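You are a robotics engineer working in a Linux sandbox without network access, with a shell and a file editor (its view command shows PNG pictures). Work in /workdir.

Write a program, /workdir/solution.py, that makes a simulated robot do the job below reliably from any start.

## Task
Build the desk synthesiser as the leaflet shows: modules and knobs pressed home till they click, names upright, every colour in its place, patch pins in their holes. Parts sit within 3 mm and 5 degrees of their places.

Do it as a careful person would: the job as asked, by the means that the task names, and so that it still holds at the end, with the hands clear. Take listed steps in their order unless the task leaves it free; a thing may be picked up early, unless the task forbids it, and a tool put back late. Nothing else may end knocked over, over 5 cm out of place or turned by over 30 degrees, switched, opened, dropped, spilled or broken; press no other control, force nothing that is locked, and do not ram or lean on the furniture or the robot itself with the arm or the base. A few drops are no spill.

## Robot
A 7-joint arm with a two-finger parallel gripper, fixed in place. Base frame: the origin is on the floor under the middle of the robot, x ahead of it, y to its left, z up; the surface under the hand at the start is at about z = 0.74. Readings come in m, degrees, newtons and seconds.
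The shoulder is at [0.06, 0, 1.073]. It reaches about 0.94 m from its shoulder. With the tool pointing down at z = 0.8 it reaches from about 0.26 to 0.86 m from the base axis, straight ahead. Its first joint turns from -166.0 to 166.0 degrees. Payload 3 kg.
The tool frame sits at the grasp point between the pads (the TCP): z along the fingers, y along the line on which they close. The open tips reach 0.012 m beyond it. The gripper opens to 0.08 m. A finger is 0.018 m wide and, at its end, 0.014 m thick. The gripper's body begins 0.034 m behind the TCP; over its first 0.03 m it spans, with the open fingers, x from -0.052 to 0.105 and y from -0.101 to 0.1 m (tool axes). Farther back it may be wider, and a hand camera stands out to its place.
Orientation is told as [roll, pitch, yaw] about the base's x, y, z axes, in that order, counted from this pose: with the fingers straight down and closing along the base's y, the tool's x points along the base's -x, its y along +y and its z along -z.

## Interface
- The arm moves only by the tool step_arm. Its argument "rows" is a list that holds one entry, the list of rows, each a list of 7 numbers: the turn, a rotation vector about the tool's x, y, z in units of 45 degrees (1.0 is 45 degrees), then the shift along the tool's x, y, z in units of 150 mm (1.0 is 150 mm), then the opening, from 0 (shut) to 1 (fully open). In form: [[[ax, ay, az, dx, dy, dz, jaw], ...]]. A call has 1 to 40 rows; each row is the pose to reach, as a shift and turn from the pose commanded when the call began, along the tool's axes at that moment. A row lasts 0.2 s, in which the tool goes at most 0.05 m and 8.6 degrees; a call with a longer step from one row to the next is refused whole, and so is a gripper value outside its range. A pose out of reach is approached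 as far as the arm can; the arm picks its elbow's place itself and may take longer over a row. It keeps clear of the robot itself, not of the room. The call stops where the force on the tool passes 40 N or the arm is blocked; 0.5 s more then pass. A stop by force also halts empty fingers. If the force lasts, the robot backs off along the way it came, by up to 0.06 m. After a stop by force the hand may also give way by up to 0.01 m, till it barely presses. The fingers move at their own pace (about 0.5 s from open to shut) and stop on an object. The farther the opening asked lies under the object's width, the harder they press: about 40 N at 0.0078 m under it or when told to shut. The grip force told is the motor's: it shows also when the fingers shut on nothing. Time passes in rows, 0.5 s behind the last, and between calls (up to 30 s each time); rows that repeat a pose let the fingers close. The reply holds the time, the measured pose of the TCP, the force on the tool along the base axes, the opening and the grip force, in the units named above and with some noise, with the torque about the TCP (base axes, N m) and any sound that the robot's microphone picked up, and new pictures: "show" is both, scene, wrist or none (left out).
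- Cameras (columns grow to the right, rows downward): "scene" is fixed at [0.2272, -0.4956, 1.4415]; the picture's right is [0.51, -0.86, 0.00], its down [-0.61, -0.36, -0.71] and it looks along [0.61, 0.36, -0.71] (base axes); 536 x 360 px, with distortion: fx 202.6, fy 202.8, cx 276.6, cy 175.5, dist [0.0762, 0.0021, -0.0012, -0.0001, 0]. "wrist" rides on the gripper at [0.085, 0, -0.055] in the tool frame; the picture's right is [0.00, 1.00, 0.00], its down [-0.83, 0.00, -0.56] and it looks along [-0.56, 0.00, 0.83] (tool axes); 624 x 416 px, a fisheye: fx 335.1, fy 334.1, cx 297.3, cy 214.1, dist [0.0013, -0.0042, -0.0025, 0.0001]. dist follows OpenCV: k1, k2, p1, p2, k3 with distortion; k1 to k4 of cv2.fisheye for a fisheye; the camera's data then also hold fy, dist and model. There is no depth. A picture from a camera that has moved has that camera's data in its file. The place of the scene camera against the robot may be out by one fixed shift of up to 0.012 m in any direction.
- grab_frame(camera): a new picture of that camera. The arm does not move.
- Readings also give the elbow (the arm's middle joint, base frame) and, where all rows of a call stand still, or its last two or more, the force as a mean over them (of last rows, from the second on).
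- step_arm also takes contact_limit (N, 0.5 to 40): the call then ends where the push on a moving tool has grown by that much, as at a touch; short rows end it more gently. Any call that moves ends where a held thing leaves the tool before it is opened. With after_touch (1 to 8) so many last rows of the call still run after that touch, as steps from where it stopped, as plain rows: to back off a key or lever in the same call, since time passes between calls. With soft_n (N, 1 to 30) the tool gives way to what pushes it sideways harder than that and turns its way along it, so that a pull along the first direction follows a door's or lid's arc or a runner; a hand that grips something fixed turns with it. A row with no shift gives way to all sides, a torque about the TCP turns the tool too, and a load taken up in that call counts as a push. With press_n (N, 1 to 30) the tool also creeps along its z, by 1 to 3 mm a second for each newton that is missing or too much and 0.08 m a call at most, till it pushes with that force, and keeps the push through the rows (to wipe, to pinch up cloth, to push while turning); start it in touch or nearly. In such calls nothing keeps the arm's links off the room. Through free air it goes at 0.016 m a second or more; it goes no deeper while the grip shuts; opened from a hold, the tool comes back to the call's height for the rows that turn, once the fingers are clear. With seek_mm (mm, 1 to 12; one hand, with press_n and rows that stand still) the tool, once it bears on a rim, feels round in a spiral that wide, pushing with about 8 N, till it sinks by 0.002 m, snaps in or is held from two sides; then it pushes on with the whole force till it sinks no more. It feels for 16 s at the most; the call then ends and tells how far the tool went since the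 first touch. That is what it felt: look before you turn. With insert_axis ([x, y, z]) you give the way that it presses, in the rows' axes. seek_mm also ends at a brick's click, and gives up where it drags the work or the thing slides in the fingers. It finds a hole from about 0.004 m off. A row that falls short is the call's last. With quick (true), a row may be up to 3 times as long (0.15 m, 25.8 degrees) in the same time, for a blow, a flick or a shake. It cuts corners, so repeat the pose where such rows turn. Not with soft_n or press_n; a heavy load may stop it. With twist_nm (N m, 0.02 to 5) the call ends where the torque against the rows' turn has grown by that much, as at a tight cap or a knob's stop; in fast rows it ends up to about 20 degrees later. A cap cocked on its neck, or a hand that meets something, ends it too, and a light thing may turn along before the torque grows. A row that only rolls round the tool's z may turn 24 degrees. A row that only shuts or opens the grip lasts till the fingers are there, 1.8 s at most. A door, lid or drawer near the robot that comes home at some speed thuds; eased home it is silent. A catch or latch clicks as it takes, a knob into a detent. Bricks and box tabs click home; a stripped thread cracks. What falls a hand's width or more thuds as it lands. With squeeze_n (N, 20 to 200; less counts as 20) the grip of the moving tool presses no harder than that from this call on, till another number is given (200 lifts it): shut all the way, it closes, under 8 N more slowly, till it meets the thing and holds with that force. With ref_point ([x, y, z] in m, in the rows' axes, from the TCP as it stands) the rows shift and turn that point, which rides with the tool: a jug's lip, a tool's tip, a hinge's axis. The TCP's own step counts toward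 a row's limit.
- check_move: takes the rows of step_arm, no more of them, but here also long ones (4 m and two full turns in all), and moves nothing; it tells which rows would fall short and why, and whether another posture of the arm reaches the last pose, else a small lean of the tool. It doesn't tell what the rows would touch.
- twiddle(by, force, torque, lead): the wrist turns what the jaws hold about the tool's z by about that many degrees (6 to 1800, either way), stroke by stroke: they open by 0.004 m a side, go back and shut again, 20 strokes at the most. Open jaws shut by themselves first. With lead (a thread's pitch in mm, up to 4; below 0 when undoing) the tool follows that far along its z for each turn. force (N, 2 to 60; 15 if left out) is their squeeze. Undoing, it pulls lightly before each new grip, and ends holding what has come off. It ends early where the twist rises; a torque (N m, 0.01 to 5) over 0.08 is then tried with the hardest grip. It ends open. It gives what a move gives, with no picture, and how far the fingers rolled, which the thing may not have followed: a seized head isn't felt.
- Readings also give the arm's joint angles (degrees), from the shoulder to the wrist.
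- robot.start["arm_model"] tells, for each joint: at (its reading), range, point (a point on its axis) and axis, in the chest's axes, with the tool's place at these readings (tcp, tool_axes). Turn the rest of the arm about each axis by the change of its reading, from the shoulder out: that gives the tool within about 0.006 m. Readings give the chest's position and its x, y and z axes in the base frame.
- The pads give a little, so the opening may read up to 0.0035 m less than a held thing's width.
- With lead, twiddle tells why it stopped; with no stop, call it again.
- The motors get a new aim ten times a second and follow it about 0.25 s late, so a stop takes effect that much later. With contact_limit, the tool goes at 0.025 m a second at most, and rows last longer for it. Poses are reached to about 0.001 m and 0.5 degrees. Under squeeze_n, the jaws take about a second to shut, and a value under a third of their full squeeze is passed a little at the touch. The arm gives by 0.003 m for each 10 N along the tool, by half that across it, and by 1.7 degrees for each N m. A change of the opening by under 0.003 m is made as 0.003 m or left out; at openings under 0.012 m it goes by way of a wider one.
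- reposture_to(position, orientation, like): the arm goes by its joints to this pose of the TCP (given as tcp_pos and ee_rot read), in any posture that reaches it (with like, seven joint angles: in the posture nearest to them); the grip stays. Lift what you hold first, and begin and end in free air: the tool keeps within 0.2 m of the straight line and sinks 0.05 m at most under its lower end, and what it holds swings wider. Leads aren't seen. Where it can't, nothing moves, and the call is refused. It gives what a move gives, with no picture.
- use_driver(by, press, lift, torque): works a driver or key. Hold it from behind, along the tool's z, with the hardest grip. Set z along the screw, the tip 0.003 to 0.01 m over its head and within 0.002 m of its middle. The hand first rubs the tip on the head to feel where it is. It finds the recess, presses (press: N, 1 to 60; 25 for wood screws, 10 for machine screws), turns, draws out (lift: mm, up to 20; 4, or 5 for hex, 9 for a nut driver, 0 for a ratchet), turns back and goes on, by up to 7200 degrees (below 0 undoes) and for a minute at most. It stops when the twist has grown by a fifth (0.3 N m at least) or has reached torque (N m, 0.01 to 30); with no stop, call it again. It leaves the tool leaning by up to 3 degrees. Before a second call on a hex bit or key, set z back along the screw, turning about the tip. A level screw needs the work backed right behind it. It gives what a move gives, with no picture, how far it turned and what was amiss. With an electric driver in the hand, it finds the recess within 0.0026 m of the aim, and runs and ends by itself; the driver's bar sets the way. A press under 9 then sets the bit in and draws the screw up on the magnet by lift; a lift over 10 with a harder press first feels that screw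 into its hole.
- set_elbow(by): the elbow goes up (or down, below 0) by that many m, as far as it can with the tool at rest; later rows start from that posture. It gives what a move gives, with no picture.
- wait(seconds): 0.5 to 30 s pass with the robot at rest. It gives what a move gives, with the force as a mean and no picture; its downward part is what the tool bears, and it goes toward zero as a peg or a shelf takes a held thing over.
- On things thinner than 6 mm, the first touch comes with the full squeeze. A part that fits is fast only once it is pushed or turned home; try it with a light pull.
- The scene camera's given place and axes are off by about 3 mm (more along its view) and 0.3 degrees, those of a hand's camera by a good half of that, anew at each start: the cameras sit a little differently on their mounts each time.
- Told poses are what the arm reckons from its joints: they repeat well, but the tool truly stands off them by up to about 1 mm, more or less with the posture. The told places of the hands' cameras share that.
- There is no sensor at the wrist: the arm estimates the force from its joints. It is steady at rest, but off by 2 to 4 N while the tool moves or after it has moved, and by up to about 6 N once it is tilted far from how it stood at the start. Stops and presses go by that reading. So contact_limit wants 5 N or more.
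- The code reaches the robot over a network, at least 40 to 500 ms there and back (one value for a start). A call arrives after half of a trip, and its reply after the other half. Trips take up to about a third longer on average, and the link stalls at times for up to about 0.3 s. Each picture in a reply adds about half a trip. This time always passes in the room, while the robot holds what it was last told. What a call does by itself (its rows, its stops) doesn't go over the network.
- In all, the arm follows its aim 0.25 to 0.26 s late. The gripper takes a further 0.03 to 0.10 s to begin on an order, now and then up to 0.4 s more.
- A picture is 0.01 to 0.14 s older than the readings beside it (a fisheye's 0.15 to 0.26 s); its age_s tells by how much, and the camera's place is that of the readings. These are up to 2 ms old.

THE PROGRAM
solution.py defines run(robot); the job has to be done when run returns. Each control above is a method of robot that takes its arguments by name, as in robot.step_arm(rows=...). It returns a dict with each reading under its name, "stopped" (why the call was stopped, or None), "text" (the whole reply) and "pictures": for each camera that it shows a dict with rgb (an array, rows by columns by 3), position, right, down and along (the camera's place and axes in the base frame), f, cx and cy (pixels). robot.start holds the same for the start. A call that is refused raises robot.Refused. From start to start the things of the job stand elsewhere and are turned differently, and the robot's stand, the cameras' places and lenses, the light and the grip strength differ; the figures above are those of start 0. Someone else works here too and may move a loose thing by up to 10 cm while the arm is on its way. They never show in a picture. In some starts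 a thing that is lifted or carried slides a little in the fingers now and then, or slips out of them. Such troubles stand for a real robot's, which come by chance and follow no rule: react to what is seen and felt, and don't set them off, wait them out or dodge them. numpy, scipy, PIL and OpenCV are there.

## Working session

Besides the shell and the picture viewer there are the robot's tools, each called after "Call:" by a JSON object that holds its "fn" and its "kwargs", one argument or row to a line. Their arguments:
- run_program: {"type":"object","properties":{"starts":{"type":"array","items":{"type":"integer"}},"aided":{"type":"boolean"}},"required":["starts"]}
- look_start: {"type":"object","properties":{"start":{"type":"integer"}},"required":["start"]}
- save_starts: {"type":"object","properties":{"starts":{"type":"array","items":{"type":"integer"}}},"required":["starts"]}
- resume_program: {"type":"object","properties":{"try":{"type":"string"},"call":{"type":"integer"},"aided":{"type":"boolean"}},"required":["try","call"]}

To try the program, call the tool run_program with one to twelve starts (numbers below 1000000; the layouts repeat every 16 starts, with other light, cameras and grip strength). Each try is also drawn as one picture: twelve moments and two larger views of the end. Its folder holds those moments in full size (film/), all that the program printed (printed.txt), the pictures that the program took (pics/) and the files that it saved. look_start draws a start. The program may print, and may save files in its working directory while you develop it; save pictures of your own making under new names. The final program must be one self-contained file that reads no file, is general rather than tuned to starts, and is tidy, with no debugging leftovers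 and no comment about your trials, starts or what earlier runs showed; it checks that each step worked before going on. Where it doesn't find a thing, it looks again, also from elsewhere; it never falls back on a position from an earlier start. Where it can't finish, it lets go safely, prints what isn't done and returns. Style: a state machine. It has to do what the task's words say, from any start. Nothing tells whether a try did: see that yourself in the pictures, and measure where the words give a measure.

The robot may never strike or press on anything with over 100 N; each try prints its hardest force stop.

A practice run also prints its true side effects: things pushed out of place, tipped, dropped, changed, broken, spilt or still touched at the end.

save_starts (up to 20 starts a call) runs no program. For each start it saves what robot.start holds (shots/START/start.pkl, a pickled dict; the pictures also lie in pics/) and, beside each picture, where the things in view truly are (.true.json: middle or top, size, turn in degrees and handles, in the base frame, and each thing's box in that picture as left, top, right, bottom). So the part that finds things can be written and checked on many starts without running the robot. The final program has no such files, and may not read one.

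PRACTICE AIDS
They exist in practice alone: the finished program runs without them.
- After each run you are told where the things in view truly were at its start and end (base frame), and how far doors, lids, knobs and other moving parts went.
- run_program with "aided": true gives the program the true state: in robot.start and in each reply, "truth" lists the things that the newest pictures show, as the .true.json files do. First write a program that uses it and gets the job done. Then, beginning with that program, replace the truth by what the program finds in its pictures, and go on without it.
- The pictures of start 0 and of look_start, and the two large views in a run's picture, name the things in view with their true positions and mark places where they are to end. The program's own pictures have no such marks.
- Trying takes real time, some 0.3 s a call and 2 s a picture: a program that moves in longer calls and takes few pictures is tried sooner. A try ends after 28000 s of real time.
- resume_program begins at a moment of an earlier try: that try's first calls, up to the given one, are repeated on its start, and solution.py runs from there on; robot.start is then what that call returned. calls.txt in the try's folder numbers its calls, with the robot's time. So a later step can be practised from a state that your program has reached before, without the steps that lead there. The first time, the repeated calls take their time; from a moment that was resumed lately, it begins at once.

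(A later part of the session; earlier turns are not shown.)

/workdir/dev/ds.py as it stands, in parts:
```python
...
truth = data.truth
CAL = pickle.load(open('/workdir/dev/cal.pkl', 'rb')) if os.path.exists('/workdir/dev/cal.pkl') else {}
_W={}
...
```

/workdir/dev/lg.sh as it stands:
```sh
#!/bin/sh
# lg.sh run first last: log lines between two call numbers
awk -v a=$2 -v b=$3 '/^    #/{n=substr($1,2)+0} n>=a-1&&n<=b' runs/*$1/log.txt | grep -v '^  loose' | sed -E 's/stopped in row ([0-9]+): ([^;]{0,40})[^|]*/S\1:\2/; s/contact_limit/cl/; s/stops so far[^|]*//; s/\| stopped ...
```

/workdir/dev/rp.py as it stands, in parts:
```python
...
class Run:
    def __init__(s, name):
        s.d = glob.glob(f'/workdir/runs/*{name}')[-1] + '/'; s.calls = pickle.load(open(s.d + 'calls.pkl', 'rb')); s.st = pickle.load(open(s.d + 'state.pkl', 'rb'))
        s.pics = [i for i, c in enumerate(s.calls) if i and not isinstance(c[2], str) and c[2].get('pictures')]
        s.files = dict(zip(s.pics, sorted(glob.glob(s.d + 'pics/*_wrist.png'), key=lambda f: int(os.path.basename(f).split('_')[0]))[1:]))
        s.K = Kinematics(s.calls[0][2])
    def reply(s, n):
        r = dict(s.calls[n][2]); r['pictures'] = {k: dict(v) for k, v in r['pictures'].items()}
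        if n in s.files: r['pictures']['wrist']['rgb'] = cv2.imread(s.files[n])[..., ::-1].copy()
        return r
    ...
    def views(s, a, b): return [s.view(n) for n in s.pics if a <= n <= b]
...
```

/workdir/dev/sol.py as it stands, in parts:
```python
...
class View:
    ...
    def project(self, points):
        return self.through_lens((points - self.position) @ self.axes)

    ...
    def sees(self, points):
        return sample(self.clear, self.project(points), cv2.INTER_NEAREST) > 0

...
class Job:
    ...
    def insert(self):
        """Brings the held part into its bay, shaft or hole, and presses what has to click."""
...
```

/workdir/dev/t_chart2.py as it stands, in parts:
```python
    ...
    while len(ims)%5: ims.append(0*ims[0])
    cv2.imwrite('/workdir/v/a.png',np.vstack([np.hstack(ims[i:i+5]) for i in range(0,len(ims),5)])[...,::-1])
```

Call:
{"fn": "run_program", "kwargs": {
  "starts": [80,81,82,83,84,85,86,87]
}}

```text
start 80: the program ran to its end; ended at 1483 s after 413 calls; force stops 1, the hardest at 40 N; side effects: none; picture: runs/023_start80/film.png
truly, at the start (base frame, m): synthesiser case middle [0.468, 0.357, 0.762], turned -142.0 degrees; patch pin middle [0.766, 0.284, 0.746], turned 30.0 degrees; patch pin middle [0.868, 0.085, 0.746], turned -34.0 degrees; patch pin middle [0.798, 0.046, 0.749], turned 24.0 degrees; patch pin middle [0.859, 0.167, 0.746], turned -140.0 degrees; patch pin middle [0.861, 0.208, 0.746], turned 16.0 degrees; oscillator module middle [0.324, 0.59, 0.769], turned -48.0 degrees; filter module middle [0.264, 0.434, 0.769], turned -48.0 degrees; envelope module middle [0.274, 0.646, 0.769], turned -48.0 degrees; echo module middle [0.163, 0.544, 0.769], turned -48.0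 degrees; output module middle [0.375, 0.535, 0.769], turned -48.0 degrees; round knob middle [0.624, 0.225, 0.748], turned 118.0 degrees; round knob middle [0.668, 0.053, 0.754], turned 45.0 degrees; round knob middle [0.616, 0.001, 0.754], turned -123.0 degrees; round knob middle [0.507, 0.128, 0.748], turned 110.0 degrees; round knob middle [0.669, -0.079, 0.748], turned -90.0 degrees
truly, at the end (base frame, m): synthesiser case middle [0.468, 0.357, 0.762], turned -142.0 degrees; patch pin middle [0.412, 0.285, 0.783], turned -125.0 degrees; patch pin middle [0.364, 0.275, 0.783], turned -155.0 degrees; patch pin middle [0.319, 0.297, 0.783], turned 158.0 degrees; patch pin middle [0.368, 0.306, 0.783], turned 128.0 degrees; patch pin middle [0.36, 0.244, 0.783], turned 27.0 degrees; patch pin middle [0.372, 0.337, 0.783], turned -172.0 degrees; oscillator module middle [0.581, 0.444, 0.777], turned -142.0 degrees; filter module middle [0.344, 0.428, 0.769], turned -60.0 degrees; envelope module middle [0.508, 0.387, 0.777], turned -142.0 degrees; echo module middle [0.472, 0.359, 0.777], turned -142.0 degrees; output module middle [0.435, 0.331, 0.777], turned -143.0 degrees; round knob middle [0.602, 0.417, 0.793], turned 107.0 degrees; round knob middle [0.529, 0.36, 0.793], turned 38.0 degrees; round knob middle [0.492, 0.332, 0.793], turned -122.0 degrees; round knob middle [0.507, 0.128, 0.748], turned 110.0 degrees
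truly, parts that move: kitchen scale tare button slides from 0 (shut) to 2 (open) mm: -0 at the start, -0 to -0 on the way, -0 at the end
Not done: the filter module.
Not done: the upper knob of the filter module.
Not done: the lower knob of the filter module.
fitted 17 calls 414 real 2202 MB 332 pops 0 after_slip@58 give_up_part@64 give_up_part@66 give_up_part@68 give_up_part@70 give_up_part@72 give_up_part@74 gone@76 search_again@76 give_up_part@100 gone@102 nudge@104 search_again@108 missed@207 gone@209

start 81: the program ran to its end; ended at 1309 s after 439 calls; force stops 1, the hardest at 40 N; side effects: none; picture: runs/023_start81/film.png
truly, at the start (base frame, m): synthesiser case middle [0.517, 0.484, 0.762], turned -46.0 degrees; patch pin middle [0.723, 0.426, 0.746], turned 12.0 degrees; patch pin middle [0.739, 0.213, 0.752], turned 153.0 degrees; patch pin middle [0.767, 0.192, 0.752], turned 75.0 degrees; patch pin middle [0.775, 0.451, 0.746], turned -92.0 degrees; patch pin middle [0.649, 0.106, 0.754], turned 173.0 degrees; patch pin middle [0.691, 0.336, 0.752], turned 147.0 degrees; oscillator module middle [0.315, 0.732, 0.769], turned -45.0 degrees; filter module middle [0.262, 0.573, 0.769], turned -45.0 degrees; envelope module middle [0.262, 0.785, 0.769], turned -45.0 degrees; echo module middle [0.196, 0.631, 0.769], turned -13.0 degrees; output module middle [0.368, 0.679, 0.769], turned -45.0 degrees; round knob middle [0.528, 0.235, 0.748], turned -7.0 degrees; round knob middle [0.662, 0.17, 0.754], turned 102.0 degrees; round knob middle [0.882, 0.276, 0.748], turned 149.0 degrees; round knob middle [0.544, 0.301, 0.748], turned -81.0 degrees
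truly, at the end (base frame, m): synthesiser case middle [0.517, 0.484, 0.762], turned -46.0 degrees; patch pin middle [0.594, 0.436, 0.783], turned -136.0 degrees; patch pin middle [0.608, 0.389, 0.783], turned 153.0 degrees; patch pin middle [0.592, 0.343, 0.783], turned -109.0 degrees; patch pin middle [0.577, 0.389, 0.783], turned 69.0 degrees; patch pin middle [0.639, 0.389, 0.783], turned -149.0 degrees; patch pin middle [0.546, 0.39, 0.783], turned 134.0 degrees; oscillator module middle [0.418, 0.586, 0.777], turned -46.0 degrees; filter module middle [0.45, 0.553, 0.777], turned -46.0 degrees; envelope module middle [0.482, 0.52, 0.777], turned -46.0 degrees; echo module middle [0.514, 0.487, 0.777], turned -46.0 degrees; output module middle [0.546, 0.454, 0.777], turned -46.0 degrees; round knob middle [0.442, 0.61, 0.793], turned -14.0 degrees; round knob middle [0.394, 0.562, 0.793], turned 105.0 degrees; round knob middle [0.458, 0.496, 0.793], turned 169.0 degrees; round knob middle [0.506, 0.543, 0.793], turned -76.0 degrees
fitted 20 calls 440 real 2006 MB 331 pops 0 missed@106 gone@108 noentry@389

start 82: the program ran to its end; ended at 1060 s after 438 calls; force stops 0; side effects: none; picture: runs/023_start82/film.png
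truly, at the start (base frame, m): synthesiser case middle [0.44, 0.305, 0.762], turned -122.0 degrees; patch pin middle [0.745, 0.259, 0.746], turned 27.0 degrees; patch pin middle [0.805, 0.057, 0.746], turned 130.0 degrees; patch pin middle [0.761, -0.039, 0.746], turned 85.0 degrees; patch pin middle [0.761, 0.196, 0.746], turned -73.0 degrees; patch pin middle [0.817, 0.1, 0.753], turned 67.0 degrees; patch pin middle [0.695, 0.194, 0.755], turned 150.0 degrees; oscillator module middle [0.301, 0.565, 0.769], turned -48.0 degrees; filter module middle [0.241, 0.408, 0.769], turned -48.0 degrees; envelope module middle [0.25, 0.62, 0.769], turned -48.0 degrees; echo module middle [0.177, 0.49, 0.769], turned -167.0 degrees; output module middle [0.351, 0.509, 0.769], turned -48.0 degrees; round knob middle [0.556, 0.041, 0.754], turned -174.0 degrees; round knob middle [0.587, -0.075, 0.748], turned -27.0 degrees; round knob middle [0.644, -0.073, 0.754], turned 97.0 degrees; round knob middle [0.66, 0.111, 0.754], turned 165.0 degrees
truly, at the end (base frame, m): synthesiser case middle [0.44, 0.304, 0.762], turned -122.0 degrees; patch pin middle [0.411, 0.219, 0.783], turned 179.0 degrees; patch pin middle [0.369, 0.193, 0.783], turned -176.0 degrees; patch pin middle [0.32, 0.198, 0.783], turned -139.0 degrees; patch pin middle [0.362, 0.224, 0.783], turned 72.0 degrees; patch pin middle [0.376, 0.163, 0.783], turned -136.0 degrees; patch pin middle [0.356, 0.254, 0.783], turned -93.0 degrees; oscillator module middle [0.516, 0.424, 0.777], turned -122.0 degrees; filter module middle [0.491, 0.386, 0.777], turned -123.0 degrees; envelope module middle [0.466, 0.347, 0.777], turned -122.0 degrees; echo module middle [0.442, 0.308, 0.777], turned -123.0 degrees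; output module middle [0.417, 0.269, 0.777], turned -123.0 degrees; round knob middle [0.446, 0.251, 0.793], turned -168.0 degrees; round knob middle [0.462, 0.404, 0.793], turned -59.0 degrees; round knob middle [0.438, 0.365, 0.793], turned 151.0 degrees; round knob middle [0.495, 0.328, 0.793], turned 124.0 degrees
fitted 20 calls 439 real 1655 MB 331 pops 0 after_slip@107 after_slip@120 search_again@284 unwind@318 after_slip@404

start 83: the program ran to its end; ended at 1062 s after 377 calls; force stops 2, the hardest at 40 N; side effects: none; picture: runs/023_start83/film.png
truly, at the start (base frame, m): synthesiser case middle [0.504, 0.364, 0.762], turned 134.0 degrees; patch pin middle [0.757, 0.251, 0.754], turned 139.0 degrees; patch pin middle [0.785, 0.073, 0.746], turned 160.0 degrees; patch pin middle [0.711, 0.07, 0.752], turned -62.0 degrees; patch pin middle [0.743, 0.306, 0.746], turned 36.0 degrees; patch pin middle [0.785, 0.17, 0.764], turned -45.0 degrees; patch pin middle [0.823, 0.252, 0.746], turned 1.0 degrees; oscillator module middle [0.279, 0.626, 0.769], turned -45.0 degrees; filter module middle [0.226, 0.467, 0.769], turned -45.0 degrees; envelope module middle [0.226, 0.679, 0.769], turned -45.0 degrees; echo module middle [0.158, 0.547, 0.769], turned 82.0 degrees; output module middle [0.332, 0.573, 0.769], turned -45.0 degrees; round knob middle [0.505, 0.19, 0.748], turned -142.0 degrees; round knob middle [0.842, 0.176, 0.748], turned 98.0 degrees; round knob middle [0.62, -0.001, 0.754], turned 57.0 degrees; round knob middle [0.545, 0.174, 0.748], turned -112.0 degrees
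truly, at the end (base frame, m): synthesiser case middle [0.504, 0.364, 0.762], turned 134.0 degrees; patch pin middle [0.413, 0.459, 0.783], turned 122.0 degrees; patch pin middle [0.427, 0.413, 0.783], turned -15.0 degrees; patch pin middle [0.429, 0.506, 0.783], turned 92.0 degrees; patch pin middle [0.444, 0.459, 0.783], turned -91.0 degrees; patch pin middle [0.381, 0.461, 0.783], turned 58.0 degrees; patch pin middle [0.475, 0.459, 0.783], turned -92.0 degrees; oscillator module middle [0.602, 0.262, 0.777], turned 134.0 degrees; filter module middle [0.57, 0.295, 0.777], turned 133.0 degrees; envelope module middle [0.538, 0.328, 0.777], turned 134.0 degrees; echo module middle [0.507, 0.362, 0.777], turned 134.0 degrees; output module middle [0.475, 0.395, 0.777], turned 134.0 degrees; round knob middle [0.45, 0.371, 0.793], turned -145.0 degrees; round knob middle [0.514, 0.305, 0.793], turned 135.0 degrees; round knob middle [0.546, 0.272, 0.793], turned 55.0 degrees; round knob middle [0.595, 0.318, 0.793], turned -115.0 degrees
truly, parts that move: toaster browning dial turns from 0 (shut) to 250 (open) degrees: 100 at the start, 100 to 100 on the way, 100 at the end; kitchen scale tare button slides from 0 (shut) to 2 (open) mm: -0 at the start, -0 to -0 on the way, -0 at the end
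fitted 20 calls 378 real 1650 MB 331 pops 0 missed@212 gone@218

start 84: the program ran to its end; ended at 994 s after 376 calls; force stops 0; side effects: none; picture: runs/023_start84/film.png
truly, at the start (base frame, m): synthesiser case middle [0.494, 0.369, 0.762], turned -44.0 degrees; patch pin middle [0.718, 0.28, 0.752], turned 135.0 degrees; patch pin middle [0.788, 0.076, 0.746], turned -144.0 degrees; patch pin middle [0.73, 0.173, 0.752], turned 57.0 degrees; patch pin middle [0.707, 0.445, 0.746], turned 37.0 degrees; patch pin middle [0.733, 0.327, 0.756], turned -146.0 degrees; oscillator module middle [0.315, 0.661, 0.769], turned -45.0 degrees; filter module middle [0.262, 0.502, 0.769], turned -45.0 degrees; envelope module middle [0.262, 0.714, 0.769], turned -45.0 degrees; echo module middle [0.161, 0.571, 0.769], turned 14.0 degrees; output module middle [0.368, 0.608, 0.769], turned -45.0 degrees; round knob middle [0.646, 0.204, 0.754], turned -10.0 degrees; round knob middle [0.668, 0.124, 0.754], turned 45.0 degrees; round knob middle [0.672, 0.068, 0.754], turned 88.0 degrees; round knob middle [0.504, 0.182, 0.748], turned 170.0 degrees; round knob middle [0.633, 0.088, 0.754], turned 45.0 degrees
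truly, at the end (base frame, m): synthesiser case middle [0.494, 0.368, 0.762], turned -43.0 degrees; patch pin middle [0.589, 0.278, 0.783], turned -118.0 degrees; patch pin middle [0.572, 0.323, 0.783], turned -151.0 degrees; patch pin middle [0.559, 0.276, 0.783], turned 167.0 degrees; patch pin middle [0.575, 0.231, 0.783], turned -132.0 degrees; patch pin middle [0.527, 0.276, 0.783], turned 90.0 degrees; patch pin middle [0.621, 0.278, 0.783], turned 27.0 degrees; oscillator module middle [0.391, 0.466, 0.777], turned -43.0 degrees; filter module middle [0.424, 0.434, 0.777], turned -43.0 degrees; envelope module middle [0.457, 0.402, 0.777], turned -43.0 degrees; echo module middle [0.491, 0.371, 0.777], turned -44.0 degrees; output module middle [0.524, 0.339, 0.777], turned -44.0 degrees; round knob middle [0.414, 0.49, 0.793], turned -12.0 degrees; round knob middle [0.367, 0.441, 0.793], turned 47.0 degrees; round knob middle [0.447, 0.459, 0.793], turned 90.0 degrees; round knob middle [0.401, 0.409, 0.793], turned 167.0 degrees
fitted 20 calls 377 real 1611 MB 330 pops 0 missed@131 gone@133 search_again@174

start 85: the program ran to its end; ended at 1311 s after 458 calls; force stops 0; side effects: none; picture: runs/023_start85/film.png
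truly, at the start (base frame, m): synthesiser case middle [0.481, 0.347, 0.762], turned 69.0 degrees; patch pin middle [0.734, 0.297, 0.746], turned -174.0 degrees; patch pin middle [0.703, 0.261, 0.746], turned 84.0 degrees; patch pin middle [0.696, -0.002, 0.752], turned -20.0 degrees; patch pin middle [0.822, 0.252, 0.746], turned -117.0 degrees; oscillator module middle [0.32, 0.597, 0.769], turned -43.0 degrees; filter module middle [0.273, 0.436, 0.769], turned -43.0 degrees; envelope module middle [0.265, 0.648, 0.769], turned -43.0 degrees; echo module middle [0.186, 0.507, 0.769], turned -46.0 degrees; output module middle [0.375, 0.546, 0.769], turned -43.0 degrees; round knob middle [0.501, 0.085, 0.748], turned -30.0 degrees; round knob middle [0.654, 0.059, 0.754], turned 155.0 degrees; round knob middle [0.703, -0.099, 0.748], turned -123.0 degrees; round knob middle [0.59, 0.18, 0.748], turned -27.0 degrees; round knob middle [0.691, 0.021, 0.754], turned 118.0 degrees; round knob middle [0.776, -0.001, 0.748], turned 106.0 degrees
truly, at the end (base frame, m): synthesiser case middle [0.481, 0.347, 0.762], turned 69.0 degrees; patch pin middle [0.529, 0.47, 0.783], turned 113.0 degrees; patch pin middle [0.493, 0.437, 0.783], turned -22.0 degrees; patch pin middle [0.578, 0.474, 0.783], turned -156.0 degrees; patch pin middle [0.542, 0.442, 0.783], turned -68.0 degrees; patch pin middle [0.517, 0.499, 0.783], turned -144.0 degrees; patch pin middle [0.554, 0.412, 0.783], turned -140.0 degrees; oscillator module middle [0.429, 0.215, 0.777], turned 68.0 degrees; filter module middle [0.446, 0.257, 0.777], turned 69.0 degrees; envelope module middle [0.463, 0.3, 0.777], turned 68.0 degrees; echo module middle [0.48, 0.343, 0.777], turned 69.0 degrees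; output module middle [0.497, 0.386, 0.777], turned 68.0 degrees; round knob middle [0.465, 0.398, 0.793], turned -35.0 degrees; round knob middle [0.478, 0.245, 0.793], turned 150.0 degrees; round knob middle [0.448, 0.356, 0.793], turned 173.0 degrees; round knob middle [0.431, 0.313, 0.793], turned -32.0 degrees
truly, parts that move: kitchen scale tare button slides from 0 (shut) to 2 (open) mm: -0 at the start, -0 to -0 on the way, -0 at the end
fitted 20 calls 459 real 1938 MB 331 pops 0 after_slip@152 search_again@217 press_home@249 after_slip@411 search_again@415 gone@434

start 86: the program ran to its end; ended at 1131 s after 427 calls; force stops 0; side effects: none; picture: runs/023_start86/film.png
truly, at the start (base frame, m): synthesiser case middle [0.443, 0.308, 0.762], turned -46.0 degrees; patch pin middle [0.722, 0.238, 0.746], turned -109.0 degrees; patch pin middle [0.785, 0.06, 0.746], turned -3.0 degrees; patch pin middle [0.719, 0.04, 0.746], turned 166.0 degrees; patch pin middle [0.673, 0.239, 0.754], turned 70.0 degrees; patch pin middle [0.799, 0.19, 0.746], turned 10.0 degrees; patch pin middle [0.625, 0.3, 0.746], turned -161.0 degrees; oscillator module middle [0.264, 0.606, 0.769], turned -45.0 degrees; filter module middle [0.211, 0.447, 0.769], turned -45.0 degrees; envelope module middle [0.211, 0.659, 0.769], turned -45.0 degrees; echo module middle [0.118, 0.541, 0.77], turned -100.0 degrees; output module middle [0.317, 0.553, 0.769], turned -45.0 degrees; round knob middle [0.616, 0.1, 0.754], turned -168.0 degrees; round knob middle [0.598, 0.053, 0.754], turned 45.0 degrees; round knob middle [0.527, -0.016, 0.748], turned 57.0 degrees; round knob middle [0.447, 0.096, 0.748], turned -146.0 degrees
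truly, at the end (base frame, m): synthesiser case middle [0.442, 0.307, 0.762], turned -45.0 degrees; patch pin middle [0.535, 0.214, 0.783], turned 180.0 degrees; patch pin middle [0.521, 0.26, 0.783], turned -173.0 degrees; patch pin middle [0.519, 0.167, 0.783], turned -1.0 degrees; patch pin middle [0.504, 0.213, 0.783], turned -155.0 degrees; patch pin middle [0.566, 0.214, 0.783], turned -61.0 degrees; patch pin middle [0.473, 0.213, 0.783], turned 27.0 degrees; oscillator module middle [0.343, 0.408, 0.777], turned -45.0 degrees; filter module middle [0.375, 0.376, 0.777], turned -45.0 degrees; envelope module middle [0.407, 0.343, 0.777], turned -45.0 degrees; echo module middle [0.44, 0.31, 0.777], turned -45.0 degrees; output module middle [0.472, 0.278, 0.777], turned -45.0 degrees; round knob middle [0.415, 0.286, 0.793], turned -163.0 degrees; round knob middle [0.319, 0.384, 0.793], turned 45.0 degrees; round knob middle [0.399, 0.4, 0.793], turned 63.0 degrees; round knob middle [0.351, 0.352, 0.793], turned -152.0 degrees
fitted 20 calls 428 real 1804 MB 331 pops 0 nudge@327 missed@340 nudge@344

start 87: the program ran to its end; ended at 1400 s after 492 calls; force stops 1, the hardest at 40 N; side effects: none; picture: runs/023_start87/film.png
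truly, at the start (base frame, m): synthesiser case middle [0.309, 0.431, 0.762], turned 51.0 degrees; patch pin middle [0.581, 0.285, 0.752], turned 135.0 degrees; patch pin middle [0.66, 0.068, 0.746], turned 122.0 degrees; patch pin middle [0.658, 0.142, 0.756], turned 151.0 degrees; patch pin middle [0.546, 0.396, 0.746], turned -8.0 degrees; patch pin middle [0.679, 0.205, 0.764], turned -45.0 degrees; patch pin middle [0.506, 0.367, 0.746], turned 136.0 degrees; oscillator module middle [0.202, 0.7, 0.769], turned -44.0 degrees; filter module middle [0.151, 0.54, 0.769], turned -44.0 degrees; envelope module middle [0.148, 0.752, 0.769], turned -44.0 degrees; echo module middle [0.042, 0.622, 0.769], turned -41.0 degrees; output module middle [0.256, 0.647, 0.769], turned -44.0 degrees; round knob middle [0.446, 0.098, 0.754], turned 29.0 degrees; round knob middle [0.532, 0.036, 0.754], turned 163.0 degrees; round knob middle [0.732, 0.17, 0.748], turned 37.0 degrees; round knob middle [0.451, 0.219, 0.748], turned -6.0 degrees
truly, at the end (base frame, m): synthesiser case middle [0.309, 0.431, 0.762], turned 51.0 degrees; patch pin middle [0.39, 0.534, 0.783], turned -116.0 degrees; patch pin middle [0.346, 0.513, 0.783], turned -2.0 degrees; patch pin middle [0.394, 0.503, 0.783], turned 174.0 degrees; patch pin middle [0.439, 0.523, 0.783], turned -100.0 degrees; patch pin middle [0.387, 0.565, 0.783], turned -19.0 degrees; patch pin middle [0.398, 0.472, 0.783], turned -169.0 degrees; oscillator module middle [0.22, 0.32, 0.777], turned 52.0 degrees; filter module middle [0.249, 0.356, 0.777], turned 52.0 degrees; envelope module middle [0.278, 0.392, 0.777], turned 52.0 degrees; echo module middle [0.306, 0.427, 0.777], turned 51.0 degrees; output module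 middle [0.334, 0.463, 0.777], turned 51.0 degrees; round knob middle [0.194, 0.341, 0.793], turned 33.0 degrees; round knob middle [0.247, 0.299, 0.793], turned 168.0 degrees; round knob middle [0.732, 0.171, 0.748], turned 38.0 degrees; round knob middle [0.251, 0.413, 0.793], turned -1.0 degrees
Not done: the upper knob of the echo module.
fitted 19 calls 493 real 2190 MB 331 pops 0 missed@83 gone@88 search_again@217 search_again@237 gone@251 search_again@251 search_again@272 search_again@292 search_again@311 gone@333 missed@393 missed@400
```

```bash
cd /workdir && sh dev/lg.sh 023_start80 55 68 150 | grep -v 'set_ n0'; echo ....; sh dev/lg.sh 023_start80 99 108 150| grep -v 'set_ n0'; cd dev; cat > /tmp/a.py <<'E'
import sys; sys.path.insert(0,'/workdir/dev')
from rp import *
R=Run('023_start80'); Q=Run('023_start87')
print([n for n in R.pics if 55<n<112])
a=[R.reply(n)['pictures']['wrist']['rgb'] for n in [n for n in R.pics if 61<n<66][-2:]]
p=np.array([0.732,0.170,0.7485])
vs=sorted([v for v in Q.views(20,340) if v.sees(p[None]).all()],key=lambda v:np.linalg.norm(v.position-p))
print([(v.name,v.project(p).round()) for v in vs[:8]])
b=[]
for v in vs[:2]:
    im=Q.reply(v.name)['pictures']['wrist']['rgb'].copy(); cv2.circle(im,tuple(int(x) for x in v.project(p)),30,(255,0,255),1); b.append(im)
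cv2.imwrite('/workdir/v/a.png',np.vstack([np.hstack(a),np.hstack(b)])[...,::-1])
E
python3 /tmp/a.py
```

```text
    #54 step n5 cl=8.0 t228 [0.2653, 0.4332, 0.7909] F[-0.1, 0.6, 1.3] w0.0185  
    #55 step n3  t230 [0.2653, 0.4332, 0.7911] F[0.4, 0.5, 1.4] w0.0088  
    #56 step n2  t232 [0.265, 0.4328, 0.8089] F[-0.8, 0.4, -1.7] w0.0088  
insert [filter module try 1]
    #57 step n17  t234 [0.3855, 0.4251, 0.8366] F[-0.5, -0.5, -0.4] w0.0 S7:the held thing left the tool
  !! Slipped()
after_slip [filter module try 1]
    #58 step n4  t236 [0.3856, 0.4248, 0.8769] F[0.6, -0.2, 0.0] w0.0  
    #59 step n8  t238 [0.3857, 0.4248, 0.8768] F[0.5, -0.1, -0.3] w0.0  
    #60 step n5  PIC t241 [0.2967, 0.4964, 0.9205] F[-0.3, -0.1, -0.7] w0.0794  
    #61 step n5  PIC t244 [0.3007, 0.362, 0.9204] F[0.0, -1.1, -0.5] w0.0794  
  tray [  0.7074   0.0911   0.749  314.8913]
  cpu 10
choose [filter module try 1]
  part blue module [0.3628 0.3884 0.7666] ax[-0.43  0.89 -0.12] q0.62 f0 slant 83 yaw 26
inspect [filter module try 1]
    #62 step n9  PIC t256 [0.4373, 0.3935, 0.8893] F[0.2, -0.4, -0.6] w0.0794  
    #63 step n4  PIC t259 [0.3601, 0.3136, 0.8902] F[0.6, -0.2, -0.1] w0.0794  
  part blue module [0.3649 0.3865 0.767 ] ax[-0.41  0.9  -0.12] q0.57 f0 slant 83 yaw 25
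  cpu 10
plan [filter module try 2]
give_up_part [filter module try 2]
choose [filter module try 2]
  part blue module [0.3649 0.3865 0.767 ] ax[-0.41  0.9  -0.12] q0.57 f1 slant 83 yaw 25
inspect [filter module try 2]
    #64 step n4  PIC t270 [0.4389, 0.39, 0.8895] F[-0.1, -1.1, -0.3] w0.0794  
    #65 step n4  PIC t272 [0.3603, 0.3126, 0.89] F[0.7, 0.3, -0.2] w0.0794  
  part blue module [0.3654 0.3868 0.767 ] ax[-0.41  0.9  -0.14] q0.56 f0 slant 82 yaw 24
  cpu 10
plan [filter module try 3]
give_up_part [filter module try 3]
choose [filter module try 3]
  part blue module [0.3654 0.3868 0.767 ] ax[-0.41  0.9  -0.14] q0.56 f1 slant 82 yaw 24
inspect [filter module try 3]
    #66 step n4  PIC t284 [0.439, 0.3904, 0.8897] F[0.7, -0.4, 0.1] w0.0794  
    #67 step n4  PIC t286 [0.3612, 0.313, 0.8904] F[0.9, 0.1, 0.6] w0.0794  
  part blue module [0.3629 0.3891 0.7639] ax[-0.42  0.9  -0.12] q0.58 f0 slant 83 yaw 25
  cpu 10
plan [filter module try 4]
give_up_part [filter module try 4]
choose [filter module try 4]
  part blue module [0.3629 0.3891 0.7639] ax[-0.42  0.9  -0.12] q0.58 f1 slant 83 yaw 25
inspect [filter module try 4]
    #68 step n4  PIC t298 [0.4365, 0.3928, 0.886] F[0.3, -1.3, 0.1] w0.0794  
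....
    #98 step n23  PIC t523 [0.3467, 0.4622, 0.8897] F[0.6, -1.4, 0.6] w0.0794  
    #99 step n4  PIC t526 [0.4365, 0.3994, 0.8886] F[0.1, 0.5, 0.5] w0.0794  
  part blue module [0.3631 0.3891 0.7659] ax[-0.45  0.89 -0.09] q0.59 f0 slant 85 yaw -153
  cpu 9
plan [filter module try 12]
give_up_part [filter module try 12]
choose [filter module try 12]
  part blue module [0.4105 0.2623 0.8277] ax[-0.56 -0.47 -0.69] q0.57 f0 slant 47 yaw -71
inspect [filter module try 12]
    #100 step n6  PIC t538 [0.438, 0.3305, 0.9508] F[-0.1, -0.3, 0.4] w0.0794  
    #101 step n4  PIC t540 [0.476, 0.227, 0.9505] F[-0.5, 1.1, 0.7] w0.0794  
  part blue module [0.4105 0.2623 0.8277] ax[-0.56 -0.47 -0.69] q0.57 f0 slant 47 yaw -71
  cpu 9
choose [filter module try 13]
  part blue module [0.3631 0.3891 0.7659] ax[-0.45  0.89 -0.09] q0.59 f1 slant 85 yaw -153
inspect [filter module try 13]
    #102 step n10  PIC t552 [0.4367, 0.3954, 0.8879] F[0.8, -0.6, 0.6] w0.0794  
    #103 step n4  PIC t554 [0.3621, 0.3147, 0.8894] F[1.6, 0.0, 0.6] w0.0794  
  part blue module [0.3608 0.3925 0.7646] ax[-0.47  0.88  0.1 ] q0.56 f0 slant 96 yaw 29
  cpu 10
plan [filter module try 14]
nudge [filter module try 14]
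    #104 step n4  t565 [0.3777, 0.3621, 0.8105] F[-1.2, -1.4, 0.5] w0.0794  
    #105 step n9 cl=6.0 t568 [0.3773, 0.362, 0.7941] F[-0.5, -0.6, 1.7] w0.0794  
    #106 step n21 cl=15.0 t573 [0.3483, 0.4149, 0.794] F[1.0, -0.3, 0.5] w0.0794  
    #107 step n3  t575 [0.348, 0.4143, 0.8246] F[-0.2, 0.8, -0.6] w0.0794  
choose [filter module try 14]
  part blue module [0.3464 0.4188 0.7646] ax[-0.47  0.88  0.1 ] q0.56 f0 slant 96 yaw 29
search_again [envelope module try 0]
    #108 step n7  PIC t577 [0.3348, 0.4968, 0.9205] F[-0.1, -0.5, -1.5] w0.0794  
[60, 61, 62, 63, 64, 65, 66, 67, 68, 69, 70, 71, 72, 73, 74, 75, 76, 77, 78, 79, 80, 81, 82, 83, 84, 85, 86, 87, 88, 89, 91, 92, 94, 95, 96, 97, 98, 99, 100, 101, 102, 103, 108, 109, 110, 111]
[(153, array([323., 211.])), (155, array([324., 210.])), (333, array([273., 253.])), (156, array([166., 210.])), (334, array([130., 247.])), (203, array([102., 170.])), (201, array([101., 171.])), (294, array([341., 111.]))]
```

View /workdir/v/a.png

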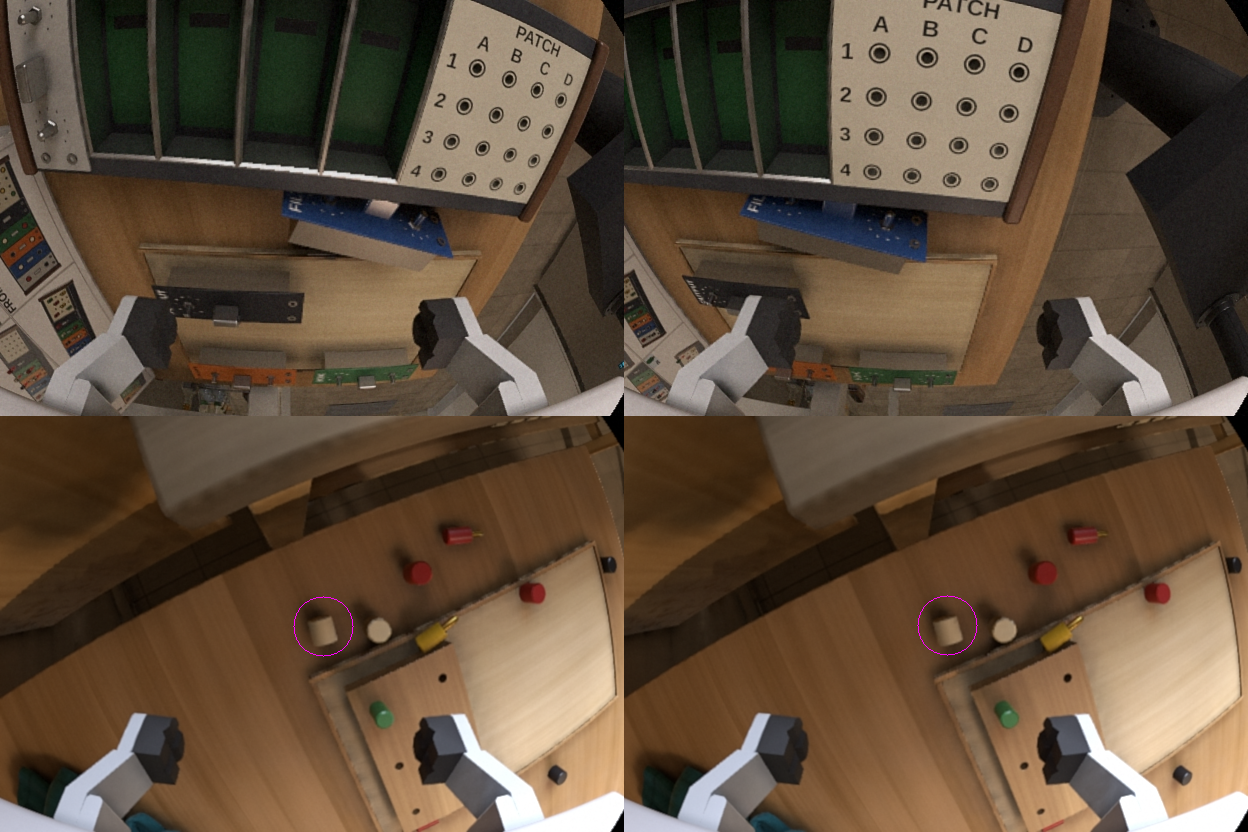

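```bash
cd /workdir && cat src/35_parts.py | sed -n 1,235p
```

```text
def panel_colour(views, case):
    """The log colour of the patch panel between its holes."""
    points = spread(case.row, HOLES[[0, 1, 2, 4, 5, 6, 8, 9, 10]] + (0.011, -0.011))
    colours = [sample(view.log, view.project(points[view.sees(points)])) for view in views
               if view.sees(points).any()]
    colours = np.concatenate(colours)
    unclipped = colours[colours.max(1) < np.log(250)]
    return np.median(unclipped if len(unclipped) > 5 else colours, 0)


# --------------------------------------------------------------------------------- the parts

def depth_below(kind, rise):
    """How far a knob or a pin's head reaches below its centre when its axis rises by this sine."""
    return np.abs(rise) * LENGTH[kind] / 2 + np.sqrt(np.maximum(1 - rise ** 2, 0)) * RADIUS[kind]


@dataclass(eq=False)
class Part:
    """A knob or a pin's head, with its axis toward the end that goes in."""
    kind: str
    colour: str
    centre: np.ndarray
    axis: np.ndarray
    quality: float = 0.0
    way_known: bool = False
    failures: int = 0

    @property
    def frame(self):
        """The frame at the centre that has its x along the part."""
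        return Frame(*self.centre, float(bearing(self.axis)))

    @property
    def standing(self):
        return abs(self.axis[2]) > 0.9

    @property
    def upright(self):
        return bool(self.standing and self.axis[2] < 0)

    @property
    def foot(self):
        return self.centre[2] - depth_below(self.kind, self.axis[2])

    @property
    def crown(self):
        """The middle of the end that is pressed."""
        return self.centre - LENGTH[self.kind] / 2 * self.axis

    def overlaps(self, other):
        return other.kind != 'module' and np.linalg.norm(self.centre - other.centre) < 0.0095

    def sits_like(self, other):
        return ((self.kind, self.colour) == (other.kind, other.colour) and self.axis @ other.axis > 0.99
                and np.linalg.norm(self.centre - other.centre) < 0.003)

    def bulk(self):
        """Points on the part's outside, enough to keep it clear of other things."""
        tip = TIP_LENGTH if self.kind == 'pin' else 0.0
        ends = self.centre + np.outer((-LENGTH[self.kind] / 2, LENGTH[self.kind] / 2 + tip), self.axis)
        return np.concatenate([ends + step for step in RADIUS[self.kind] * np.vstack([np.eye(3), -np.eye(3)])])

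    def slabs(self):
        """The part as flat tops: pairs of a height and points that span the top."""
        pieces = [(0.0, RADIUS[self.kind], LENGTH[self.kind])]
        if self.kind == 'pin':
            pieces.append(((LENGTH['pin'] + TIP_LENGTH) / 2, TIP_RADIUS, TIP_LENGTH))
        middle, rise, run = self.centre[2], self.axis[2], np.linalg.norm(self.axis[:2])
        if self.standing:
            return [(middle + rise * along + length / 2, self.centre + radius * heading(np.arange(0, 360, 22.5)))
                    for along, radius, length in pieces]
        return [(middle + rise * along + abs(rise) * length / 2 + radius,
                 self.frame.box((length / 2, radius), run * along)) for along, radius, length in pieces]


@dataclass(eq=False)
class Module(Part):
    """The middle of a module's panel, with the axis out of its back and the way to its name."""
    name: np.ndarray = None

    @property
    def axes(self):
        return np.column_stack([np.cross(self.axis, self.name), self.name, -self.axis])

    @property
    def row(self):
        return np.append(self.centre, Rotation.from_matrix(self.axes).as_euler('ZXY', degrees=True))

    @property
    def frame(self):
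        return Frame(*self.centre, float(bearing(self.name)))

    @property
    def slant(self):
        return math.degrees(math.acos(np.clip(-self.axis[2], -1, 1)))

    @property
    def standing(self):
        return self.slant < 20.0

    @property
    def foot(self):
        return self.bulk()[:, 2].min()

    @property
    def crown(self):
        return self.centre - TAB_HEIGHT * self.axis

    def overlaps(self, other):
        return other.kind == 'module' and np.linalg.norm(self.centre - other.centre) < 0.027

    def sits_like(self, other):
        return super().sits_like(other) and self.name @ other.name > 0.99

    def bulk(self):
        return self.centre + MODULE_EDGES[0] @ self.axes.T

    def slabs(self):
        boxes = [self.centre + lattice(*corners.T) @ self.axes.T for corners in MODULE_BOXES]
        return [(corners[:, 2].max(), corners) for corners in boxes]

    def levelled(self):
        """The module set level about the middle of its tab."""
        return replace(self, centre=self.centre - TAB_HEIGHT / 2 * (self.axis + UP), axis=-UP,
                       name=heading(self.frame.yaw))


# ---------------------------------------------------------------------------- seeing modules

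def module_seeds(views, colour):
    """Rough poses of panels of this colour, with scores, the best first."""
    step = 0.004
    shape = Drawing(MODULE_HALF + 0.012, step, (-0.6,))
    shape.box(0, 0, MODULE_HALF, (1.0,))
    seeds = []
    for view in views:
        frame = Frame(*view.on_level(view.middle - (0, 30), BOARD + MODULE_HEIGHT), 0.0)
        plan, seen = view.plan(view.tint(colour), frame, (0.45, 0.45), step)
        x, y = plan_axes((0.45, 0.45), step)
        scores = []
        for yaw in range(0, 180, 10):
            kernel = np.pad(shape.image[..., 0], ((4, 4), (14, 14)))
            middle = (np.array(kernel.shape[::-1]) - 1) / 2
            kernel = cv2.warpAffine(kernel, cv2.getRotationMatrix2D(tuple(middle), -yaw, 1.0),
                                    kernel.shape[::-1])
            scores.append(cv2.filter2D(plan * seen, -1, kernel / kernel[kernel > 0].sum()))
        best = np.max(scores, 0)
        for row, column in peaks(best, 0.3, 15):
            yaw = 10.0 * np.argmax([score[row, column] for score in scores])
            seeds.append((float(best[row, column]), Frame(*frame.at(x[column], y[row]), yaw)))
    return sorted(seeds, key=lambda item: -item[0])


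def peaks(image, least, size):
    return np.argwhere((image > least) & (image == ndimage.maximum_filter(image, size)))


def box_edges(boxes, steps):
    """Points along the boxes' edges, the normals of the two faces that meet there, and the boxes' numbers."""
    rows = []
    for number, (corners, step) in enumerate(zip(boxes, steps)):
        for axis, ends in itertools.product(range(3), itertools.product((0, 1), repeat=2)):
            others = [other for other in range(3) if other != axis]
            faces = np.eye(3)[others] * (2 * np.array(ends)[:, None] - 1)
            stations = np.linspace(*corners[:, axis], 2 * round(np.ptp(corners[:, axis]) / step) + 1)[1::2]
            rows += [(np.insert(corners[ends, others], axis, along), *faces, number) for along in stations]
    return [np.array(column) for column in zip(*rows)]


MODULE_EDGES = box_edges(MODULE_BOXES, (0.012, 0.018, 0.008))
PANEL_POINTS = np.concatenate([lattice((-0.017, 0.017), np.linspace(-0.045, 0.045, 5), 0.0),
                               lattice((-0.018, 0.0, 0.018), (-0.061, 0.061), (0.0, -0.002))])
BODY_POINTS = np.concatenate([lattice((-0.0195, 0.0195), (-0.044, 0.0, 0.044), (-0.021, -0.01)),
                              lattice((-0.012, 0.012), (-0.044, 0.0, 0.044), -0.0273)])
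BODY_NORMALS = np.where(BODY_POINTS[:, 2:] < -0.027, UP, (1.0, 0.0, 0.0))
CORE_POINTS = lattice((-0.015, 0.015), (-0.046, 0.0, 0.046), (-0.023, -0.004))


def module_axes(rows):
    """A module's axes as columns, for poses given as rows of x, y, z, yaw, pitch and roll."""
    return Rotation.from_euler('ZXY', np.asarray(rows)[..., 3:], degrees=True).as_matrix()


def placed(rows, points):
    """Points of a module's frame in the room, for each of these poses."""
    return np.asarray(rows)[..., None, :3] + points @ np.swapaxes(module_axes(rows), -1, -2)


def in_sight(points, cameras):
    """Whether neither the panel nor the body hides these points; all in the module's frame."""
    walls = MODULE_BOXES[:2, :, None, None] + np.array([2e-4, -2e-4])[:, None, None, None]
    crossings = (walls - points) / (cameras - points)
    enter, leave = crossings.min(1).max(-1), crossings.max(1).min(-1)
    return ~((enter < leave) & (leave > 0)).any(0)


def surface_score(views, rows, points, normals, colour):
    """How well what shows of these points of a module has the colour."""
    axes, places = module_axes(rows), placed(rows, points)
    total, shown = 0.0, len(views) / 3
    for view in views:
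        cameras = (view.position - rows[:, None, :3]) @ axes
        weights = in_sight(points, cameras) * view.sees(places) * np.abs((unit(cameras - points) * normals).sum(-1))
        total = total + (weights * sample(view.tint(colour), view.project(places))).sum(1)
        shown = shown + weights.sum(1)
    return total / shown


def module_score(views, colour, rows, slack):
    """Rates these poses of a module by its edges, its panel's colour and its grey body."""
    points, first, second, boxes = MODULE_EDGES
    axes, edges = module_axes(rows), placed(rows, points)
    scores = []
    for view in views:
        cameras = (view.position - rows[:, None, :3]) @ axes
        rays = unit(cameras - points)
        faces = sum((rays * normal).sum(-1) > 0 for normal in (first, second)) * in_sight(points, cameras)
        normals = unit(np.cross(rays, np.cross(first, second)))
        normals *= np.sign((normals * (first + second)).sum(-1, keepdims=True))
        outward, turned = (0.002 + slack) * normals, axes.transpose(0, 2, 1)
        rim = (faces == 1) & (boxes < 2) & in_sight(points + outward - 0.1 * rays, cameras)
        spilt = (rim * sample(view.tint(colour), view.project(edges + outward @ turned))).sum(1) / (rim.sum(1) + 1)
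        sharp = edge_score([view], edges, normals @ turned, slack, np.array([0.0, 1.0, 0.3])[faces])
        scores.append(0.55 * sharp - 0.15 * spilt + 0.2 * tint_score([view], placed(rows, CORE_POINTS), colour, 'grey'))
    score = np.mean(scores, 0) + 0.25 * surface_score(views, rows, PANEL_POINTS, UP, colour)
    if colour not in ('silver', 'black'):
        score -= 0.18 * surface_score(views, rows, BODY_POINTS, BODY_NORMALS, colour)
    return score - 0.03 * ramp(-axes[:, 2, 2], 0.0, 0.4)


def fit_module(views, colour, seeds, play):
    """The module of this colour that best explains the views within play of one of these poses."""
```

```bash
cd /workdir && sed -n 1,110p src/30_view.py; grep -n 'cream' runs/023_start87/log.txt | cut -c1-120 | head -50
```

```text
# ---------------------------------------------------------------------------------- pictures

class View:
    """A picture of the hand camera, with its lens and its corrected place."""

    def __init__(self, picture, opening):
        self.told = picture
        self.focal = np.array([picture['f'], picture['fy']])
        self.middle = np.array([picture['cx'], picture['cy']])
        self.lens = np.append(picture['dist'][::-1], 1.0)
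        self.rgb = picture['rgb']
        self.log = np.log(self.blurred(0.7) + 6.0)
        self.relief = shades(self.blurred(0.6) + 8.0) * np.float32([1.5, 1.5, 5])
        self.tints = {}
        self.correct(np.zeros(6))
        self.clear = self.unhidden(opening)

    def blurred(self, pixels):
        return cv2.GaussianBlur(np.float32(self.rgb), (0, 0), pixels)

    def tint(self, colour):
        return self.tints[colour] / np.float32(255)

    def correct(self, mount):
        """Applies the camera's shift and turn on its mount, given in its own axes."""
        axes = np.column_stack([self.told[name] for name in ('right', 'down', 'along')])
        self.position = self.told['position'] + axes @ mount[:3]
        self.axes = axes @ Rotation.from_rotvec(mount[3:]).as_matrix()

    def balance(self, white):
        """Rates every pixel for every colour, taking this log colour as that of the patch panel."""
        red, light, blue = np.moveaxis(self.log - np.float32(white), -1, 0)
        a, b = red - light, light - blue
        warmth, hue = 0.56 * a + 0.83 * b, 0.83 * a - 0.56 * b
        plain = ramp(np.abs(hue), 0.25, 0.12) * ramp(warmth, -0.4, -0.27)
        paleness = light - 2.5 * np.maximum(warmth, -0.05)
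        around = cv2.medianBlur(np.uint8(np.clip(200 + 60 * paleness, 0, 255)), 61) / 60 - 200 / 60
        tints = {
            'red': ramp(a - 0.7 * np.maximum(b, 0), 0.25, 0.45),
            'green': ramp(0.3 * b - a, 0.1, 0.25) * ramp(b, -0.1, 0.05),
            'yellow': ramp(b - 1.5 * a, 0.12, 0.3) * ramp(a, -0.2, -0.05),
            'blue': ramp(-b, 0.22, 0.35) * ramp(a - b, -0.25, -0.05),
            'orange': ramp(a, 0.35, 0.45) * ramp(b, 0.22, 0.34),
            'black': ramp(-light - 5 * np.maximum(warmth, -0.03), 0.5, 0.9) * plain,
            'silver': ramp(warmth, 0.07, 0.01) * ramp(light, -1.0, -0.7) * plain,
            'grey': ramp(warmth, 0.17, 0.07) * plain,
            'cream': (ramp(paleness - around.astype(np.float32), 0.05, 0.25) * plain
                      * ramp(warmth, 0.24, 0.14) * ramp(light + 3 * warmth, -0.9, -0.55))}
        self.tints = {colour: np.uint8(np.rint(255 * tint)) for colour, tint in tints.items()}

    def unhidden(self, opening):
        """Marks the pixels that show neither the hand nor the rim of the lens."""
        rows, columns = np.indices(self.rgb.shape[:2])
        radius = np.hypot(columns - self.middle[0], rows - self.middle[1]) / self.focal[0]
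        clear = ((radius < 1.0) & (rows < self.middle[1] + 0.48 * self.focal[1])).astype(np.uint8)
        clear[[0, 1, -2, -1]] = clear[:, [0, 1, -2, -1]] = 0
        camera_axes = np.column_stack([(0, 1, 0), np.cross(SIGHT, (0, 1, 0)), SIGHT])
        for side in (-1, 1):
            corners = np.concatenate([lattice((-0.013, 0.013), (-0.003, 0.018), (0.015, -0.01)),
                                      lattice((-0.014, 0.014), (0.0, 0.032), (-0.02, -0.04))])
            corners[:, 1] = side * (corners[:, 1] + opening / 2)
            pixels = self.through_lens((corners - CAMERA) @ camera_axes)
            cv2.fillConvexPoly(clear, cv2.convexHull(pixels.astype(np.int32)), 0)
        return clear

    def through_lens(self, rays):
        across = np.hypot(rays[..., 0], rays[..., 1]) + 1e-12
        angle = np.arctan2(across, rays[..., 2])
        scale = angle * np.polyval(self.lens, angle ** 2) / across
        return rays[..., :2] * scale[..., None] * self.focal + self.middle

    def project(self, points):
        return self.through_lens((points - self.position) @ self.axes)

    def on_level(self, pixels, z):
        """Where the rays through these pixels meet the height z."""
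        flat = (np.asarray(pixels, float) - self.middle) / self.focal
        radius = np.linalg.norm(flat, axis=-1, keepdims=True)
        angle = radius / np.polyval(self.lens, radius ** 2)
        rays = np.concatenate([unit(flat) * np.sin(angle), np.cos(angle)], -1) @ self.axes.T
        return self.position + rays * (z - self.position[2]) / np.minimum(rays[..., 2:], -0.05)

    def sees(self, points):
        return sample(self.clear, self.project(points), cv2.INTER_NEAREST) > 0

    def plan(self, image, frame, half, step):
        """The image laid on the frame's plane, rows along its y, and where that is in sight."""
        x, y = plan_axes(half, step)
        pixels = self.project(spread(frame.row, np.stack(np.meshgrid(x, y), -1).reshape(-1, 2)))
        pixels = pixels.reshape(len(y), len(x), 2)
        return sample(image, pixels), sample(self.clear, pixels, cv2.INTER_NEAREST) > 0


def sample(image, pixels, method=cv2.INTER_LINEAR):
    shape = pixels.shape[:-1]
    flat = pixels.reshape(-1, 2).astype(np.float32)
    padded = np.pad(flat, ((0, -len(flat) % 256), (0, 0))).reshape(-1, 256, 2)
    values = cv2.remap(image, padded, None, method)
    return values.reshape(-1, *image.shape[2:])[:len(flat)].reshape(*shape, *image.shape[2:])


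def ramp(value, low, high):
    return np.clip((value - low) / (high - low), 0, 1)


def shades(rgb):
    """Redness, yellowness and a little of the brightness; light and shadow change them little."""
    red, green, blue = np.moveaxis(np.log(rgb + 6.0), -1, 0)
55:  loose cream knob [0.6971 0.1585 0.7485] ax[-0. -0. -1.] q0.58 f0
56:  loose cream knob [0.5352 0.2333 0.7545] ax[-0. -0. -1.] q0.51 f0
266:  part cream knob [0.6971 0.1585 0.7485] ax[-0. -0. -1.] q0.58 f0
272:  part cream knob [0.697  0.1581 0.7485] ax[-0. -0. -1.] q0.57 f0
347:  part cream knob [0.5352 0.2333 0.7545] ax[-0. -0. -1.] q0.51 f0
353:  part cream knob [0.5353 0.2336 0.7545] ax[-0. -0. -1.] q0.59 f0
374:  part cream knob [0.5353 0.2336 0.7545] ax[-0. -0. -1.] q0.59 f0
410:  part cream knob [0.5353 0.2336 0.7545] ax[-0. -0. -1.] q0.59 f0
425:  loose cream knob [0.3885 0.4583 0.7887] ax[-0.78  0.62 -0.08] q0.53 f0
439:  part cream knob [0.3885 0.4583 0.7887] ax[-0.78  0.62 -0.08] q0.53 f0
443:  part cream knob [0.3885 0.4583 0.7887] ax[-0.78  0.62 -0.08] q0.53 f0
446:  part cream knob [0.3885 0.4583 0.7887] ax[-0.78  0.62 -0.08] q0.53 f0
483:  part cream knob [0.3885 0.4583 0.7887] ax[-0.78  0.62 -0.08] q0.53 f0
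519:  part cream knob [0.3885 0.4583 0.7887] ax[-0.78  0.62 -0.08] q0.53 f0
553:  part cream knob [0.3885 0.4583 0.7887] ax[-0.78  0.62 -0.08] q0.53 f0
576:  loose cream knob [0.1619 0.3111 0.748 ] ax[-0.49  0.87  0.  ] q0.43 f0
589:  part cream knob [0.1619 0.3111 0.748 ] ax[-0.49  0.87  0.  ] q0.43 f0
593:  part cream knob [0.1619 0.3111 0.748 ] ax[-0.49  0.87  0.  ] q0.43 f0
```

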